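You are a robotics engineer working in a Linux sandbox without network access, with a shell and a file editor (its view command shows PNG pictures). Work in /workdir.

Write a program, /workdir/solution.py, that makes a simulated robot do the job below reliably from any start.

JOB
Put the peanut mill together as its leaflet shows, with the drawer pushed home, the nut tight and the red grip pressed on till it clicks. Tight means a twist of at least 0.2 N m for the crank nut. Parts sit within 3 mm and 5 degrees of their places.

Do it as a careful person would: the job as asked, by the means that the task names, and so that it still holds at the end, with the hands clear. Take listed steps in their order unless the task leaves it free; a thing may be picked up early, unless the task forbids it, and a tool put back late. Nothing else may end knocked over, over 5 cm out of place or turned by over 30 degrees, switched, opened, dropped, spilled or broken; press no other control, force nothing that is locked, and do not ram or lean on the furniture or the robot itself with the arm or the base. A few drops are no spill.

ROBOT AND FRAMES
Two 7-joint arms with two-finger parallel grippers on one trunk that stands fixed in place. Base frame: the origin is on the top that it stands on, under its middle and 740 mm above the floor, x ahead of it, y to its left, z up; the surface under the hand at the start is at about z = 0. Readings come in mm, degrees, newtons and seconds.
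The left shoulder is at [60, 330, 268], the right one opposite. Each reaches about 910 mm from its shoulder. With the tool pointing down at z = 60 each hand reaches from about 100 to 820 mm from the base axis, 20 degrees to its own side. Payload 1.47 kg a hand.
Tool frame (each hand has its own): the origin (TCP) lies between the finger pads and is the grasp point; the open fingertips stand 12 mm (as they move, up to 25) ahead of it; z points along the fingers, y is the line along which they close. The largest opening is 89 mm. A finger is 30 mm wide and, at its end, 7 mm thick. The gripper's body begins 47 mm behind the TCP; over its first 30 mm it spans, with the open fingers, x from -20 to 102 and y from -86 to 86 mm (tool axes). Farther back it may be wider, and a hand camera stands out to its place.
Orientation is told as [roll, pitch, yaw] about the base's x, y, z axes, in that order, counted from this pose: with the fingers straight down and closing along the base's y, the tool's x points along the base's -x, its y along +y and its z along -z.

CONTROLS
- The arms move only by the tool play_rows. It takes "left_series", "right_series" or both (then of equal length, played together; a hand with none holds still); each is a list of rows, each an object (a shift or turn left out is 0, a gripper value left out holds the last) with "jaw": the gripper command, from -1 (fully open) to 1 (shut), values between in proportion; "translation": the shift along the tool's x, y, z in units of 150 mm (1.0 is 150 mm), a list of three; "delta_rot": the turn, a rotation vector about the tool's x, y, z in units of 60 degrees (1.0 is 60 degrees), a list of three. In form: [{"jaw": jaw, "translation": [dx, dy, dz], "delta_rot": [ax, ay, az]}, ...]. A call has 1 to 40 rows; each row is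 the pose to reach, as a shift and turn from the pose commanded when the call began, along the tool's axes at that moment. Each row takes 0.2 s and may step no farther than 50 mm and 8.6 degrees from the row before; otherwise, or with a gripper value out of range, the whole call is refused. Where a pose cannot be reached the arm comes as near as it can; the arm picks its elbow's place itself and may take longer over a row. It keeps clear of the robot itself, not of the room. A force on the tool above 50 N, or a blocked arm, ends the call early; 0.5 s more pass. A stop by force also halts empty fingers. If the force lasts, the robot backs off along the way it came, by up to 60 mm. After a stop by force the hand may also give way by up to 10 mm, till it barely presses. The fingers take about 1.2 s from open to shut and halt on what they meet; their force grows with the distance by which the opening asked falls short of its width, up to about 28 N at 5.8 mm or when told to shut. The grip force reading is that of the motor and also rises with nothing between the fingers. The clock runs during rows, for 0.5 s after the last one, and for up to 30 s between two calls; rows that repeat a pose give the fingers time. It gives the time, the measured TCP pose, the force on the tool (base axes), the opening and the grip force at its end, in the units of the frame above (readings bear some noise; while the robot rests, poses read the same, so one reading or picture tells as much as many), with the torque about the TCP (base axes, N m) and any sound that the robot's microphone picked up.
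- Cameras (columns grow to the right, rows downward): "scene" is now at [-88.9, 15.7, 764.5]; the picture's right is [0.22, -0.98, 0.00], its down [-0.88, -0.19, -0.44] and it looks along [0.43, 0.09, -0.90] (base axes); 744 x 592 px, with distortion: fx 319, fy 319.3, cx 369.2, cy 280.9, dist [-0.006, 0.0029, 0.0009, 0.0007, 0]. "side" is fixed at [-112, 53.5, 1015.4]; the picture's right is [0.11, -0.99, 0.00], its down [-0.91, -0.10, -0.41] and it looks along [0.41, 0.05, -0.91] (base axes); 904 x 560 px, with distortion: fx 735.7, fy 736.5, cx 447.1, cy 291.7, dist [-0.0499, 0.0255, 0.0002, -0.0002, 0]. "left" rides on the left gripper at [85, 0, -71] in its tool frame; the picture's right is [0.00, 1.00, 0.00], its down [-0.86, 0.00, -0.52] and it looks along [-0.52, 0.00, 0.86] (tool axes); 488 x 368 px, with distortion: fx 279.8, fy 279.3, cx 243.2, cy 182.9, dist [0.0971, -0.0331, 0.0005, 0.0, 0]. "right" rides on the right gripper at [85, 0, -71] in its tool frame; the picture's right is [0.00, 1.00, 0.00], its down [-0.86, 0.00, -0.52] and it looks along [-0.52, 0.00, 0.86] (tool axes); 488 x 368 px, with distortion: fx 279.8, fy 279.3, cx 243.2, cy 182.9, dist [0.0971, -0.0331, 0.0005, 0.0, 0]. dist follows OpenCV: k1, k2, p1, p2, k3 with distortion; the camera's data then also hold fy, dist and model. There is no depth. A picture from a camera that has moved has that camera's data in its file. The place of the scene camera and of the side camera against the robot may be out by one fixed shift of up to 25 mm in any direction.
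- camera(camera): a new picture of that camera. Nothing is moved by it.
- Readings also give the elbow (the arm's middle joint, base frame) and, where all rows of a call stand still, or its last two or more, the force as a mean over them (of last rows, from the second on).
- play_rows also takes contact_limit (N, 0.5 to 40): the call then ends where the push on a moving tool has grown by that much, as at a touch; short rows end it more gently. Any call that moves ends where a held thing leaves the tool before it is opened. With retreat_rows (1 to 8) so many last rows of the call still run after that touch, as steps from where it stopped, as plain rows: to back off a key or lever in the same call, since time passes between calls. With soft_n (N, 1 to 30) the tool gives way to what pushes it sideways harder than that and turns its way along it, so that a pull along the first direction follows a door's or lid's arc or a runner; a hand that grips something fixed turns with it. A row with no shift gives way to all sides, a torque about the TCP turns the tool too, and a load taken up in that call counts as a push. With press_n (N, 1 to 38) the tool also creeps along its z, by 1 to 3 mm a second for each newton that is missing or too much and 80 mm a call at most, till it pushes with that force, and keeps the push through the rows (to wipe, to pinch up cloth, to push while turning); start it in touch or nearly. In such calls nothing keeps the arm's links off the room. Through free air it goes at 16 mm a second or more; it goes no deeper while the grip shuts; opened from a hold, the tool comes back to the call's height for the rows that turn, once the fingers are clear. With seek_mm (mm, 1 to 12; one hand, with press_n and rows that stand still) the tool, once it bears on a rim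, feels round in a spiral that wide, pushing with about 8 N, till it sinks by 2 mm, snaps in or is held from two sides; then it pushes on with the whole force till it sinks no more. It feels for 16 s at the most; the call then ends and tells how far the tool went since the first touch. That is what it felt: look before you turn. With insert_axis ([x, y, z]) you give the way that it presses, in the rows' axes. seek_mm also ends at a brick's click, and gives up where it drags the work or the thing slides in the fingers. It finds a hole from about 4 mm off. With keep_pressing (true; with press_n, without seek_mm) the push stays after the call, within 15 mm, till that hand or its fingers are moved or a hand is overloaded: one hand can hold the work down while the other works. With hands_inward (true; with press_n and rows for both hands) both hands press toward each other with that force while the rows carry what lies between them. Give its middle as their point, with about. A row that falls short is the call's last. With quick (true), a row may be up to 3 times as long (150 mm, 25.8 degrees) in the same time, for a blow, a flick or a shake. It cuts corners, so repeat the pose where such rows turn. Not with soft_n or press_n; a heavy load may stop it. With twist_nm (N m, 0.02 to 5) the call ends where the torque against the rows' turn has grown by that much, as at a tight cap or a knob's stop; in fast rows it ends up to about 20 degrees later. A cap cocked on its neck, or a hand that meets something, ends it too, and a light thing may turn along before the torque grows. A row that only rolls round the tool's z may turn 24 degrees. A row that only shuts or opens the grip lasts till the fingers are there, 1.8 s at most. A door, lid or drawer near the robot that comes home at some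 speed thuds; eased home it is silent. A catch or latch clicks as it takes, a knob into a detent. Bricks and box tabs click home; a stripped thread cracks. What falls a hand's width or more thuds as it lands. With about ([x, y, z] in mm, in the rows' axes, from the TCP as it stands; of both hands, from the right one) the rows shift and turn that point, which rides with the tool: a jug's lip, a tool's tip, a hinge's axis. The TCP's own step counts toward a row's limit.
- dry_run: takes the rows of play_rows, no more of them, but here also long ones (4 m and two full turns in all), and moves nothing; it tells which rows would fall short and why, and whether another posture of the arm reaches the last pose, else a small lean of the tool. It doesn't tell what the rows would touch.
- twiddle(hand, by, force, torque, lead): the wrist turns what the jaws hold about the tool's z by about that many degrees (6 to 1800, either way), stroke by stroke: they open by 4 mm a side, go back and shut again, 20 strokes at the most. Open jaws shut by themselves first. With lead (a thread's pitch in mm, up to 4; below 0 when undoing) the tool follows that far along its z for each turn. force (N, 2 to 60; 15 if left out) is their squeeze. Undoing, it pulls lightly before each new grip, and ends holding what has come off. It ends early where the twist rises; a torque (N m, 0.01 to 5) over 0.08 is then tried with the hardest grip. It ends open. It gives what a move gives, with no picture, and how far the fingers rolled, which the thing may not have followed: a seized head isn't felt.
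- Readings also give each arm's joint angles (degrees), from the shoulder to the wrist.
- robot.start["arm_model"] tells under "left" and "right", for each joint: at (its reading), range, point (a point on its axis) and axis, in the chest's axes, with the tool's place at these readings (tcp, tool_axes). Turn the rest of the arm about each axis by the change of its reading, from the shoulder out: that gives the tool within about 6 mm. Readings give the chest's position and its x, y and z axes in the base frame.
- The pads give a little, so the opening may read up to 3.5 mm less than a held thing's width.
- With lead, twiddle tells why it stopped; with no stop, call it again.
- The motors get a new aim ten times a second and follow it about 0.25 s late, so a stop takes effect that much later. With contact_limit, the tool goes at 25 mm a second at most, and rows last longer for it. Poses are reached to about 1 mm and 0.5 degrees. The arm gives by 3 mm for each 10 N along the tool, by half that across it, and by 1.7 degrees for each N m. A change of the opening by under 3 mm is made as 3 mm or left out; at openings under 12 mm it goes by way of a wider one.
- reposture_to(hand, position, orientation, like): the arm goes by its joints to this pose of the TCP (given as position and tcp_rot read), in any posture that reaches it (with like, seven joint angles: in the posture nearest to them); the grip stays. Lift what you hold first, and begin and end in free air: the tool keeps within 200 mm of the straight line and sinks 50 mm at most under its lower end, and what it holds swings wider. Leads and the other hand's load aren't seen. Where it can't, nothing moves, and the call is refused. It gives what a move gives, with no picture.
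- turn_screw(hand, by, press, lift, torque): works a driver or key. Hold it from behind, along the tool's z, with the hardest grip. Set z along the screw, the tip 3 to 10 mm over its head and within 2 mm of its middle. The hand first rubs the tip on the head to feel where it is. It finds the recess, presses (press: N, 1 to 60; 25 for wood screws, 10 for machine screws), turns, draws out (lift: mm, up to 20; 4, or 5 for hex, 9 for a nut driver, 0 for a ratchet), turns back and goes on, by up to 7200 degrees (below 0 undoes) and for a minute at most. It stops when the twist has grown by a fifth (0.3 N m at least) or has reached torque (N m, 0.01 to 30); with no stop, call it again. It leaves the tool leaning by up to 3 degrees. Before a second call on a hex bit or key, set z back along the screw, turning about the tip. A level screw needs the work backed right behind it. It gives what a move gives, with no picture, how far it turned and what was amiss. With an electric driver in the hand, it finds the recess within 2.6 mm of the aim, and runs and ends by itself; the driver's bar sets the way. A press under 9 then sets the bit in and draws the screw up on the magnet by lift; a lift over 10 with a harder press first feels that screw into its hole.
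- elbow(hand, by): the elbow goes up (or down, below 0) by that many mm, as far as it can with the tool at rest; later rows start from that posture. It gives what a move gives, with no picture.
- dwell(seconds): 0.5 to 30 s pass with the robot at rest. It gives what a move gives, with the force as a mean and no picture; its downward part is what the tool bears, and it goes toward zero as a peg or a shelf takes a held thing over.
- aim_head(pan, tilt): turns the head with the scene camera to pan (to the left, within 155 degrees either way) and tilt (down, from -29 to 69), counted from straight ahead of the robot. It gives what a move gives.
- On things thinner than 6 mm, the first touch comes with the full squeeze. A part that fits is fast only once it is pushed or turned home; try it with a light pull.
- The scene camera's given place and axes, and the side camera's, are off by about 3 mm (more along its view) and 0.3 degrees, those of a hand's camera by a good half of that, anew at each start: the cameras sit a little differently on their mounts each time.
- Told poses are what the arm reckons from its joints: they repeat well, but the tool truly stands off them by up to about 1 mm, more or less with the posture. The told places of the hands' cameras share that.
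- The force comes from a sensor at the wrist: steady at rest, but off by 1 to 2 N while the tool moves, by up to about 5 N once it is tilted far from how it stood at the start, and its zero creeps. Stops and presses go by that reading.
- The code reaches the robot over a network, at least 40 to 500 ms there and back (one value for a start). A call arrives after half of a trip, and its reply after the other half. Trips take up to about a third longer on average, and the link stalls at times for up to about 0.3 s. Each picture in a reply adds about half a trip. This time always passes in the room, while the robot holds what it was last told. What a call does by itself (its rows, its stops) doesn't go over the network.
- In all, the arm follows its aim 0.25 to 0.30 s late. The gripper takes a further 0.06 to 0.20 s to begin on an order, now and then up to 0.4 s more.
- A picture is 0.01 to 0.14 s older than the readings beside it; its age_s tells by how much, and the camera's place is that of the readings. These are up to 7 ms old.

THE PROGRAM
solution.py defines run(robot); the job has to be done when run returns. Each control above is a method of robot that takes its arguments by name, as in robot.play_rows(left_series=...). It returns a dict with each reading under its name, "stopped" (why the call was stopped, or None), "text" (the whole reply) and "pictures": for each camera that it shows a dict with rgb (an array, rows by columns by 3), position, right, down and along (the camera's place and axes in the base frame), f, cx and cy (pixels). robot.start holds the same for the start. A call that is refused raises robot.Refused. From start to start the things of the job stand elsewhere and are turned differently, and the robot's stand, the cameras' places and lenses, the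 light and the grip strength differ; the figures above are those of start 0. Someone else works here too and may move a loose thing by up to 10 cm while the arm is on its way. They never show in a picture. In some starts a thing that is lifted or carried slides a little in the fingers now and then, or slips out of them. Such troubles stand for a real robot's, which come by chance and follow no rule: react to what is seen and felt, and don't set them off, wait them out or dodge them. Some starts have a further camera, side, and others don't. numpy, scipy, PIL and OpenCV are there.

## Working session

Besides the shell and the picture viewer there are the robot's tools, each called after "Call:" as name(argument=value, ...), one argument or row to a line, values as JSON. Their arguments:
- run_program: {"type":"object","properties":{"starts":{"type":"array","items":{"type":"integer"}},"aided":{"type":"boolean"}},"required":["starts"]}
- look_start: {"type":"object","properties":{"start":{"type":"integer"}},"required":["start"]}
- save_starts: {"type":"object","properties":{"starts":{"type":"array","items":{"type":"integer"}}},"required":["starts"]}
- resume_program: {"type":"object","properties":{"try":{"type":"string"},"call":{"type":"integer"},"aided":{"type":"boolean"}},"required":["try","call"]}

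Start 0 reads:
clock: 0.0
left_position: [370.7, 127.4, 302.7]
left_tcp_rot: [0.0, 0.0, 0.1]
left_wrist_force: [0.0, 0.0, 0.0]
left_moment: [0.0, 0.0, 0.0]
left_gripper_width: 88.8
left_grasp_force: 0.0
left_joint angles: [52.1, -22.0, -15.9, 125.5, -6.1, 75.8, -141.1]
left_elbow: [33.1, 389.1, 559.0]
right_position: [290.6, -136.1, 340.5]
right_tcp_rot: [-0.1, 0.0, 0.1]
right_wrist_force: [0.0, 0.0, 0.0]
right_moment: [0.0, 0.0, 0.0]
right_gripper_width: 88.8
right_grasp_force: 0.1
right_joint angles: [50.9, -34.9, -7.6, 129.3, -4.4, 85.4, -135.1]
right_elbow: [-13.0, -430.8, 538.0]
chest position: [-0.1, 0.0, 267.9]
chest axes: [[1.0, 0.0004, 0.0], [-0.0004, 1.0, 0.0], [0.0, 0.0, 1.0]]
head pan, tilt: [12.5, 64.1]
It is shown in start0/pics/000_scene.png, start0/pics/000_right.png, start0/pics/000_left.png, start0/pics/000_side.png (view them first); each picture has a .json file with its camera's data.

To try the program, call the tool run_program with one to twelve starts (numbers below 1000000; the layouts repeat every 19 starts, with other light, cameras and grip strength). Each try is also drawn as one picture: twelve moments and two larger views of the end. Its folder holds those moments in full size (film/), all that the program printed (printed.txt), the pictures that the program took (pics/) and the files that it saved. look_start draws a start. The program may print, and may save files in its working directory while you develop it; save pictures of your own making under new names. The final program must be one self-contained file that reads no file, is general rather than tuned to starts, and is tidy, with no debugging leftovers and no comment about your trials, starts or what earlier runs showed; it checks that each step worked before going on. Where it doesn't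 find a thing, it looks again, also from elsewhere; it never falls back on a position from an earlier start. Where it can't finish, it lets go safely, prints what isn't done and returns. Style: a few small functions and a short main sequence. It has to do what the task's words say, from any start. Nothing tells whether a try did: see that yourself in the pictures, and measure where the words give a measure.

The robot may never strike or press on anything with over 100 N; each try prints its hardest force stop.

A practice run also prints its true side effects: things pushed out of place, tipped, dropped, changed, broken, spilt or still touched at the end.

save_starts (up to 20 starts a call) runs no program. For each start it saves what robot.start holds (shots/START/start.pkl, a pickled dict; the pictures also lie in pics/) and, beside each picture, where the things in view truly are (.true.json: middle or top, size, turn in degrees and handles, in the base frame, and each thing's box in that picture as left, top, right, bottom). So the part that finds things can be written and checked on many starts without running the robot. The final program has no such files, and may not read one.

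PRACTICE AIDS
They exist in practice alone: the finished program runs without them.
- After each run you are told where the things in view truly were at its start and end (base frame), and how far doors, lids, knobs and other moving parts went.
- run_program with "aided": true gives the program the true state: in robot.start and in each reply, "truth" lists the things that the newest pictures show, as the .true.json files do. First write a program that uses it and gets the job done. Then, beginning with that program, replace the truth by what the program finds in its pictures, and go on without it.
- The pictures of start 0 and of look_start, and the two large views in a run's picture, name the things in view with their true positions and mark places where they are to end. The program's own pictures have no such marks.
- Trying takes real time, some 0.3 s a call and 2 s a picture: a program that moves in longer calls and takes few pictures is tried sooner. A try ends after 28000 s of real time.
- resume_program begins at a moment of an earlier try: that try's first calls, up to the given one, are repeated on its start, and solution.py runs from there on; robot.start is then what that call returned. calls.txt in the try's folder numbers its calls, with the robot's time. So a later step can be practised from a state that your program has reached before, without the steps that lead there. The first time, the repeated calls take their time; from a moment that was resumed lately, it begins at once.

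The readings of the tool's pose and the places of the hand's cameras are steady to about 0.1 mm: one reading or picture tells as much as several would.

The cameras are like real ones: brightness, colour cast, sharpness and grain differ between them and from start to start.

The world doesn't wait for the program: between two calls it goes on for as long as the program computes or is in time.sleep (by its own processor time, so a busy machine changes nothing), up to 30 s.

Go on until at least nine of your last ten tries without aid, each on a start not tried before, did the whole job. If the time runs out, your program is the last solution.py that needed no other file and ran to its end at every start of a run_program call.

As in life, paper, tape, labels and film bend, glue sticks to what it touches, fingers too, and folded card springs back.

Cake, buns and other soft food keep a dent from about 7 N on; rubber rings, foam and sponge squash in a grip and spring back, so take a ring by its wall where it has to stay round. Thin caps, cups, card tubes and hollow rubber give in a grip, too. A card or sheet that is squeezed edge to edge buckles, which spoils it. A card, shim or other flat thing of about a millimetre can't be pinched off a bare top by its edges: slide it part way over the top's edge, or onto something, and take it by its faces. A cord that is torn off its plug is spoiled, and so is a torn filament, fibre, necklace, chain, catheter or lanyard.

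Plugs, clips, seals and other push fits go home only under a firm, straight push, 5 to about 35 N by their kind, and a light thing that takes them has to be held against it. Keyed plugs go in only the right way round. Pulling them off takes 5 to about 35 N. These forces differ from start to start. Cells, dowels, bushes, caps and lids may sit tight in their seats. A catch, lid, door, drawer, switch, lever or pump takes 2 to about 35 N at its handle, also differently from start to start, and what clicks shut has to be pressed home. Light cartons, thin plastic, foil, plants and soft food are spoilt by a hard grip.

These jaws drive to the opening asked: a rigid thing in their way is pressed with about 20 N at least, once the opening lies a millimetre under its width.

```bash
cd /workdir; ls -laR . | head -50; cat start0/pics/*.json; nproc; free -g
```

```text
.:
total 16
drwxr-xr-x  4 agent agent 4096 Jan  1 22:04 .
drwxr-xr-x 22 root  root  4096 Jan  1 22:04 ..
drwxr-xr-x  2 agent agent 4096 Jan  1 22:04 pics
drwxr-xr-x  3 agent agent 4096 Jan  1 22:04 start0

./pics:
total 8
drwxr-xr-x 2 agent agent 4096 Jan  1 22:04 .
drwxr-xr-x 4 agent agent 4096 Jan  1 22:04 ..

./start0:
total 12
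drwxr-xr-x 3 agent agent 4096 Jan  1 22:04 .
drwxr-xr-x 4 agent agent 4096 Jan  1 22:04 ..
drwxr-xr-x 2 agent agent 4096 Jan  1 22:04 pics

./start0/pics:
total 1836
drwxr-xr-x 2 agent agent   4096 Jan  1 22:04 .
drwxr-xr-x 3 agent agent   4096 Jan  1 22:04 ..
-rw-r--r-- 1 agent agent    269 Jan  1  1970 000_left.json
-rw-r--r-- 1 agent agent 274288 Jan  1  1970 000_left.png
-rw-r--r-- 1 agent agent    270 Jan  1  1970 000_right.json
-rw-r--r-- 1 agent agent 253572 Jan  1  1970 000_right.png
-rw-r--r-- 1 agent agent    269 Jan  1  1970 000_scene.json
-rw-r--r-- 1 agent agent 652990 Jan  1  1970 000_scene.png
-rw-r--r-- 1 agent agent    275 Jan  1  1970 000_side.json
-rw-r--r-- 1 agent agent 669012 Jan  1  1970 000_side.png
{"position": [285.9, 128.0, 375.0], "right": [-0.0014, 1.0, -0.0014], "down": [0.8567, 0.0019, 0.5158], "along": [0.5158, -0.0004, -0.8567], "f": 279.8, "cx": 243.2, "cy": 182.9, "fy": 279.3, "dist": [0.0971, -0.0331, 0.0005, 0.0, 0], "model": "radial", "age_s": 0.108}{"position": [206.6, -136.1, 410.4], "right": [-0.0011, 1.0, -0.0018], "down": [0.8568, 0.0019, 0.5157], "along": [0.5157, -0.0009, -0.8568], "f": 279.8, "cx": 243.2, "cy": 182.9, "fy": 279.3, "dist": [0.0971, -0.0331, 0.0005, 0.0, 0], "model": "radial", "age_s": 0.095}{"position": [-88.9, 15.7, 764.5], "right": [0.2162, -0.9764, 0.0], "down": [-0.878, -0.1944, -0.4374], "along": [0.427, 0.0945, -0.8993], "f": 319.0, "cx": 369.2, "cy": 280.9, "fy": 319.3, "dist": [-0.006, 0.0029, 0.0009, 0.0007, 0], "model": "radial", "age_s": 0.123}{"position": [-112.0, 53.5, 1015.4], "right": [0.1121, -0.9937, 0.0], "down": [-0.9058, -0.1021, -0.4111], "along": [0.4085, 0.0461, -0.9116], "f": 735.7, "cx": 447.1, "cy": 291.7, "fy": 736.5, "dist": [-0.0499, 0.0255, 0.0002, -0.0002, 0], "model": "radial",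 "age_s": 0.112}2
               total        used        free      shared  buff/cache   available
Mem:               3           0           3           0           0           3
Swap:              0           0           0
```

View /workdir/start0/pics/000_scene.png

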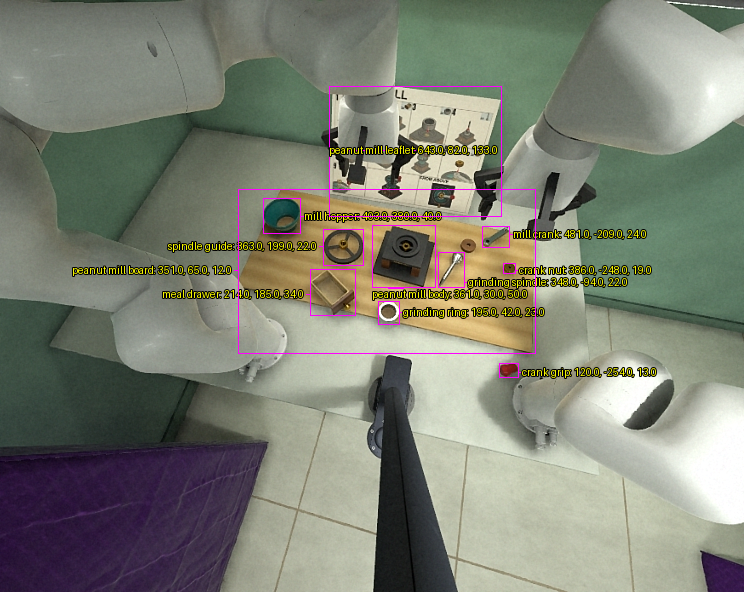

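View /workdir/start0/pics/000_right.png

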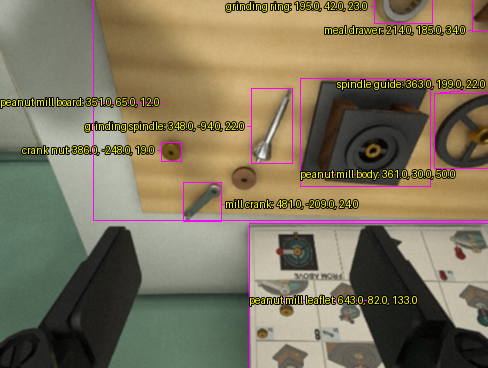

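View /workdir/start0/pics/000_left.png

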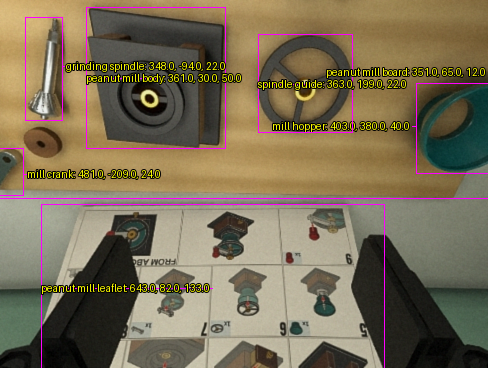

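View /workdir/start0/pics/000_side.png

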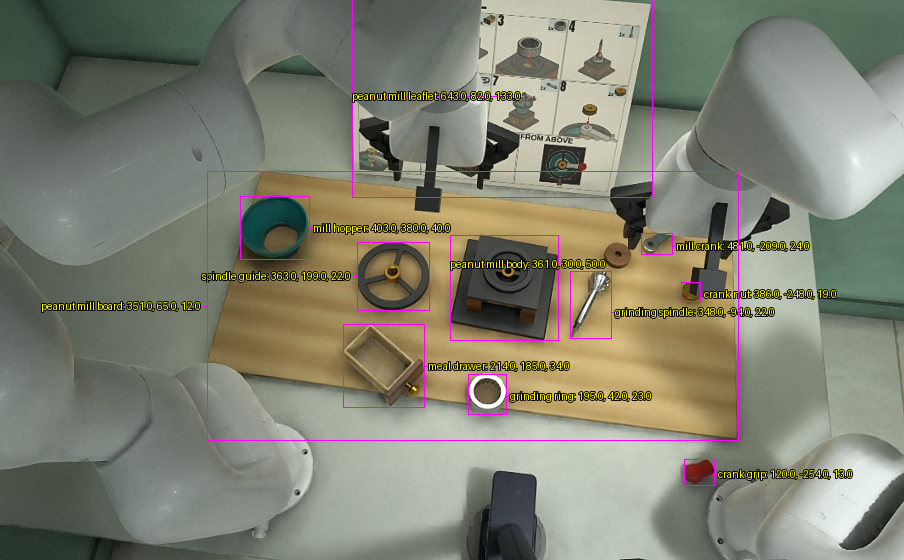

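Call:
save_starts(
  starts=[0,1,2,3,4,5,6,7,8,9,10,11,12,13,14,15,16,17,18],
)

```text
shots/0: start.pkl, pics/000_scene.true.json, pics/000_right.true.json, pics/000_left.true.json, pics/000_side.true.json
shots/1: start.pkl, pics/000_scene.true.json, pics/000_right.true.json, pics/000_left.true.json, pics/000_side.true.json
shots/2: start.pkl, pics/000_scene.true.json, pics/000_right.true.json, pics/000_left.true.json, pics/000_side.true.json
shots/3: start.pkl, pics/000_scene.true.json, pics/000_right.true.json, pics/000_left.true.json, pics/000_side.true.json
shots/4: start.pkl, pics/000_scene.true.json, pics/000_right.true.json, pics/000_left.true.json, pics/000_side.true.json
shots/5: start.pkl, pics/000_scene.true.json, pics/000_right.true.json, pics/000_left.true.json, pics/000_side.true.json
shots/6: start.pkl, pics/000_scene.true.json, pics/000_right.true.json, pics/000_left.true.json, pics/000_side.true.json
shots/7: start.pkl, pics/000_scene.true.json, pics/000_right.true.json, pics/000_left.true.json, pics/000_side.true.json
shots/8: start.pkl, pics/000_scene.true.json, pics/000_right.true.json, pics/000_left.true.json, pics/000_side.true.json
shots/9: start.pkl, pics/000_scene.true.json, pics/000_right.true.json, pics/000_left.true.json, pics/000_side.true.json
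shots/10: start.pkl, pics/000_scene.true.json, pics/000_right.true.json, pics/000_left.true.json, pics/000_side.true.json
shots/11: start.pkl, pics/000_scene.true.json, pics/000_right.true.json, pics/000_left.true.json, pics/000_side.true.json
shots/12: start.pkl, pics/000_scene.true.json, pics/000_right.true.json, pics/000_left.true.json, pics/000_side.true.json
shots/13: start.pkl, pics/000_scene.true.json, pics/000_right.true.json, pics/000_left.true.json, pics/000_side.true.json
shots/14: start.pkl, pics/000_scene.true.json, pics/000_right.true.json, pics/000_left.true.json, pics/000_side.true.json
shots/15: start.pkl, pics/000_scene.true.json, pics/000_right.true.json, pics/000_left.true.json, pics/000_side.true.json
shots/16: start.pkl, pics/000_scene.true.json, pics/000_right.true.json, pics/000_left.true.json, pics/000_side.true.json
shots/17: start.pkl, pics/000_scene.true.json, pics/000_right.true.json, pics/000_left.true.json, pics/000_side.true.json
shots/18: start.pkl, pics/000_scene.true.json, pics/000_right.true.json, pics/000_left.true.json, pics/000_side.true.json
```

```bash
cd /workdir; ls shots/0 shots/0/pics; cat shots/0/pics/000_scene.true.json; python3 -c "
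import pickle
s=pickle.load(open('shots/0/start.pkl','rb'))
for k,v in s.items():
    if k=='pictures':
        for c,p in v.items(): print(c,{a:(b if a!='rgb' else b.shape) for a,b in p.items()})
    else: print(k,':',v)
"
```

```text
shots/0:
pics
start.pkl

shots/0/pics:
000_left.json
000_left.png
000_left.true.json
000_right.json
000_right.png
000_right.true.json
000_scene.json
000_scene.png
000_scene.true.json
000_side.json
000_side.png
000_side.true.json
{"time_s": 0.0, "things": [{"name": "peanut mill body", "centre": [361.0, 30.0, 50.0], "size": [140.0, 140.0, 76.0], "yaw": -95.0, "tilt": 0, "foot_top_z": [12.0, 88.0], "box": [372, 225, 435, 287]}, {"name": "meal drawer", "centre": [214.0, 185.0, 34.0], "size": [70.0, 116.0, 43.0], "yaw": -35.0, "tilt": 0, "foot_top_z": [12.0, 55.0], "box": [310, 269, 355, 315]}, {"name": "grinding ring", "centre": [195.0, 42.0, 23.0], "size": [52.0, 52.0, 22.0], "yaw": -170.0, "tilt": 0, "foot_top_z": [12.0, 34.0], "box": [378, 301, 399, 324]}, {"name": "grinding spindle", "centre": [348.0, -94.0, 22.0], "size": [32.0, 32.0, 113.0], "yaw": 63.0, "tilt": 97, "foot_top_z": [-7.0, 51.0], "box": [438, 252, 464, 287]}, {"name": "mill hopper", "centre": [403.0, 380.0, 40.0], "size": [100.0, 100.0, 56.0], "yaw": 69.0, "tilt": 0, "foot_top_z": [12.0, 68.0], "box": [263, 198, 300, 233]}, {"name": "spindle guide", "centre": [363.0, 199.0, 22.0], "size": [109.0, 109.0, 20.0], "yaw": 23.0, "tilt": 0, "foot_top_z": [12.0, 33.0], "box": [323, 229, 363, 265]}, {"name": "mill crank", "centre": [481.0, -209.0, 24.0], "size": [90.0, 21.0, 24.0], "yaw": -44.0, "tilt": 0, "foot_top_z": [12.0, 36.0], "box": [482, 226, 509, 247]}, {"name": "crank nut", "centre": [386.0, -248.0, 19.0], "size": [28.0, 28.0, 14.0], "yaw": -175.0, "tilt": 0, "foot_top_z":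 [12.0, 26.0], "box": [503, 263, 515, 273]}, {"name": "crank grip", "centre": [120.0, -254.0, 13.0], "size": [28.0, 28.0, 36.0], "yaw": 63.0, "tilt": 83, "foot_top_z": [-6.0, 32.0], "box": [499, 363, 518, 377]}, {"name": "peanut mill board", "centre": [351.0, 65.0, 12.0], "size": [760.0, 340.0, 23.0], "yaw": -91.0, "tilt": 0, "foot_top_z": [0.0, 23.0], "box": [238, 189, 535, 353]}, {"name": "peanut mill leaflet", "centre": [643.0, 82.0, 133.0], "size": [420.0, 193.0, 265.0], "yaw": -90.0, "tilt": 0, "foot_top_z": [0.0, 265.0], "box": [329, 86, 501, 216]}]}stopped : None
text : clock: 0.0
left_position: [370.7, 127.4, 302.7]
left_tcp_rot: [0.0, 0.0, 0.1]
left_wrist_force: [0.0, 0.0, 0.0]
left_moment: [0.0, 0.0, 0.0]
left_gripper_width: 88.8
left_grasp_force: 0.0
left_joint angles: [52.1, -22.0, -15.9, 125.5, -6.1, 75.8, -141.1]
left_elbow: [33.1, 389.1, 559.0]
right_position: [290.6, -136.1, 340.5]
right_tcp_rot: [-0.1, 0.0, 0.1]
right_wrist_force: [0.0, 0.0, 0.0]
right_moment: [0.0, 0.0, 0.0]
right_gripper_width: 88.8
right_grasp_force: 0.1
right_joint angles: [50.9, -34.9, -7.6, 129.3, -4.4, 85.4, -135.1]
right_elbow: [-13.0, -430.8, 538.0]
chest position: [-0.1, 0.0, 267.9]
chest axes: [[1.0, 0.0004, 0.0], [-0.0004, 1.0, 0.0], [0.0, 0.0, 1.0]]
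head pan, tilt: [12.5, 64.1]
clock : 0.0
left_position : [370.7, 127.4, 302.7]
left_tcp_rot : [0.0, 0.0, 0.1]
left_wrist_force : [0.0, 0.0, 0.0]
left_moment : [0.0, 0.0, 0.0]
left_gripper_width : 88.8
left_grasp_force : 0.0
left_joint angles : [52.1, -22.0, -15.9, 125.5, -6.1, 75.8, -141.1]
left_elbow : [33.1, 389.1, 559.0]
right_position : [290.6, -136.1, 340.5]
right_tcp_rot : [-0.1, 0.0, 0.1]
right_wrist_force : [0.0, 0.0, 0.0]
right_moment : [0.0, 0.0, 0.0]
right_gripper_width : 88.8
right_grasp_force : 0.1
right_joint angles : [50.9, -34.9, -7.6, 129.3, -4.4, 85.4, -135.1]
right_elbow : [-13.0, -430.8, 538.0]
chest position : [-0.1, 0.0, 267.9]
chest axes : [[1.0, 0.0004, 0.0], [-0.0004, 1.0, 0.0], [0.0, 0.0, 1.0]]
head pan, tilt : [12.5, 64.1]
scene {'position': array([-88.9,  15.7, 764.5]), 'right': array([ 0.2162, -0.9764,  0.    ]), 'down': array([-0.878 , -0.1944, -0.4374]), 'along': array([ 0.427 ,  0.0945, -0.8993]), 'f': 319.0, 'cx': 369.2, 'cy': 280.9, 'fy': 319.3, 'dist': array([-0.006 ,  0.0029,  0.0009,  0.0007,  0.    ]), 'model': 'radial', 'age_s': 0.123, 'rgb': (592, 744, 3)}
right {'position': array([ 206.6, -136.1,  410.4]), 'right': array([-0.0011,  1.    , -0.0018]), 'down': array([0.8568, 0.0019, 0.5157]), 'along': array([ 0.5157, -0.0009, -0.8568]), 'f': 279.8, 'cx': 243.2, 'cy': 182.9, 'fy': 279.3, 'dist': array([ 0.0971, -0.0331,  0.0005,  0.    ,  0.    ]), 'model': 'radial', 'age_s': 0.095, 'rgb': (368, 488, 3)}
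left {'position': array([285.9, 128. , 375. ]), 'right': array([-0.0014,  1.    , -0.0014]), 'down': array([0.8567, 0.0019, 0.5158]), 'along': array([ 5.158e-01, -4.000e-04, -8.567e-01]), 'f': 279.8, 'cx': 243.2, 'cy': 182.9, 'fy': 279.3, 'dist': array([ 0.0971, -0.0331,  0.0005,  0.    ,  0.    ]), 'model': 'radial', 'age_s': 0.108, 'rgb': (368, 488, 3)}
side {'position': array([-112. ,   53.5, 1015.4]), 'right': array([ 0.1121, -0.9937,  0.    ]), 'down': array([-0.9058, -0.1021, -0.4111]), 'along': array([ 0.4085,  0.0461, -0.9116]), 'f': 735.7, 'cx': 447.1, 'cy': 291.7, 'fy': 736.5, 'dist': array([-0.0499,  0.0255,  0.0002, -0.0002,  0.    ]), 'model': 'radial', 'age_s': 0.112, 'rgb': (560, 904, 3)}
arm_model : {'left': {'at': [52.13, -22.0, -15.92, 125.47, -6.06, 75.83, -141.13], 'range': [[-175.0, 175.0], [-116.0, 118.0], [-175.0, 175.0], [-3.0, 181.0], [-175.0, 175.0], [-95.0, 178.0], [-175.0, 175.0]], 'point': [[60.0, 330.0, 0.0], [60.0, 330.0, 0.0], [-7.4, 416.6, 271.7], [32.7, 388.5, 290.6], [311.4, 175.0, 281.6], [311.4, 175.0, 281.6], [370.6, 127.3, 184.6]], 'axis': [[0.0, 0.0, -1.0], [0.7894, 0.6139, 0.0], [0.23, -0.2957, -0.9272], [0.603, 0.7911, -0.1027], [-0.7556, 0.6077, 0.2446], [0.6266, 0.7793, -0.0004], [0.0001, 0.0004, 1.0]], 'slides': [False, False, False, False, False, False, False], 'tcp': [370.6, 127.3, 34.8], 'tool_axes': [[-1.0, -0.0012, 0.0001], [-0.0012, 1.0, -0.0004], [-0.0001, -0.0004, -1.0]]}, 'right': {'at': [50.88, -34.86, -7.64, 129.32, -4.4, 85.36, -135.11], 'range': [[-175.0, 175.0], [-116.0, 118.0], [-175.0, 175.0], [-3.0, 181.0], [-175.0, 175.0], [-95.0, 178.0], [-175.0, 175.0]], 'point': [[60.0, -330.0, 0.0], [60.0, -330.0, 0.0], [-45.7, -459.9, 240.5], [-13.3, -431.2, 270.2], [236.9, -189.7, 319.3], [236.9, -189.7, 319.3], [290.6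, -136.1, 222.2]], 'axis': [[0.0, 0.0, 1.0], [-0.7759, 0.6309, 0.0], [-0.3606, -0.4435, 0.8205], [-0.7001, 0.71, 0.076], [0.7053, 0.7042, -0.0816], [-0.7066, 0.7076, -0.0005], [-0.0001, -0.0009, -1.0]], 'slides': [False, False, False, False, False, False, False], 'tcp': [290.6, -136.3, 72.4], 'tool_axes': [[-1.0, -0.0012, 0.0001], [-0.0012, 1.0, -0.0009], [-0.0001, -0.0009, -1.0]]}}
```

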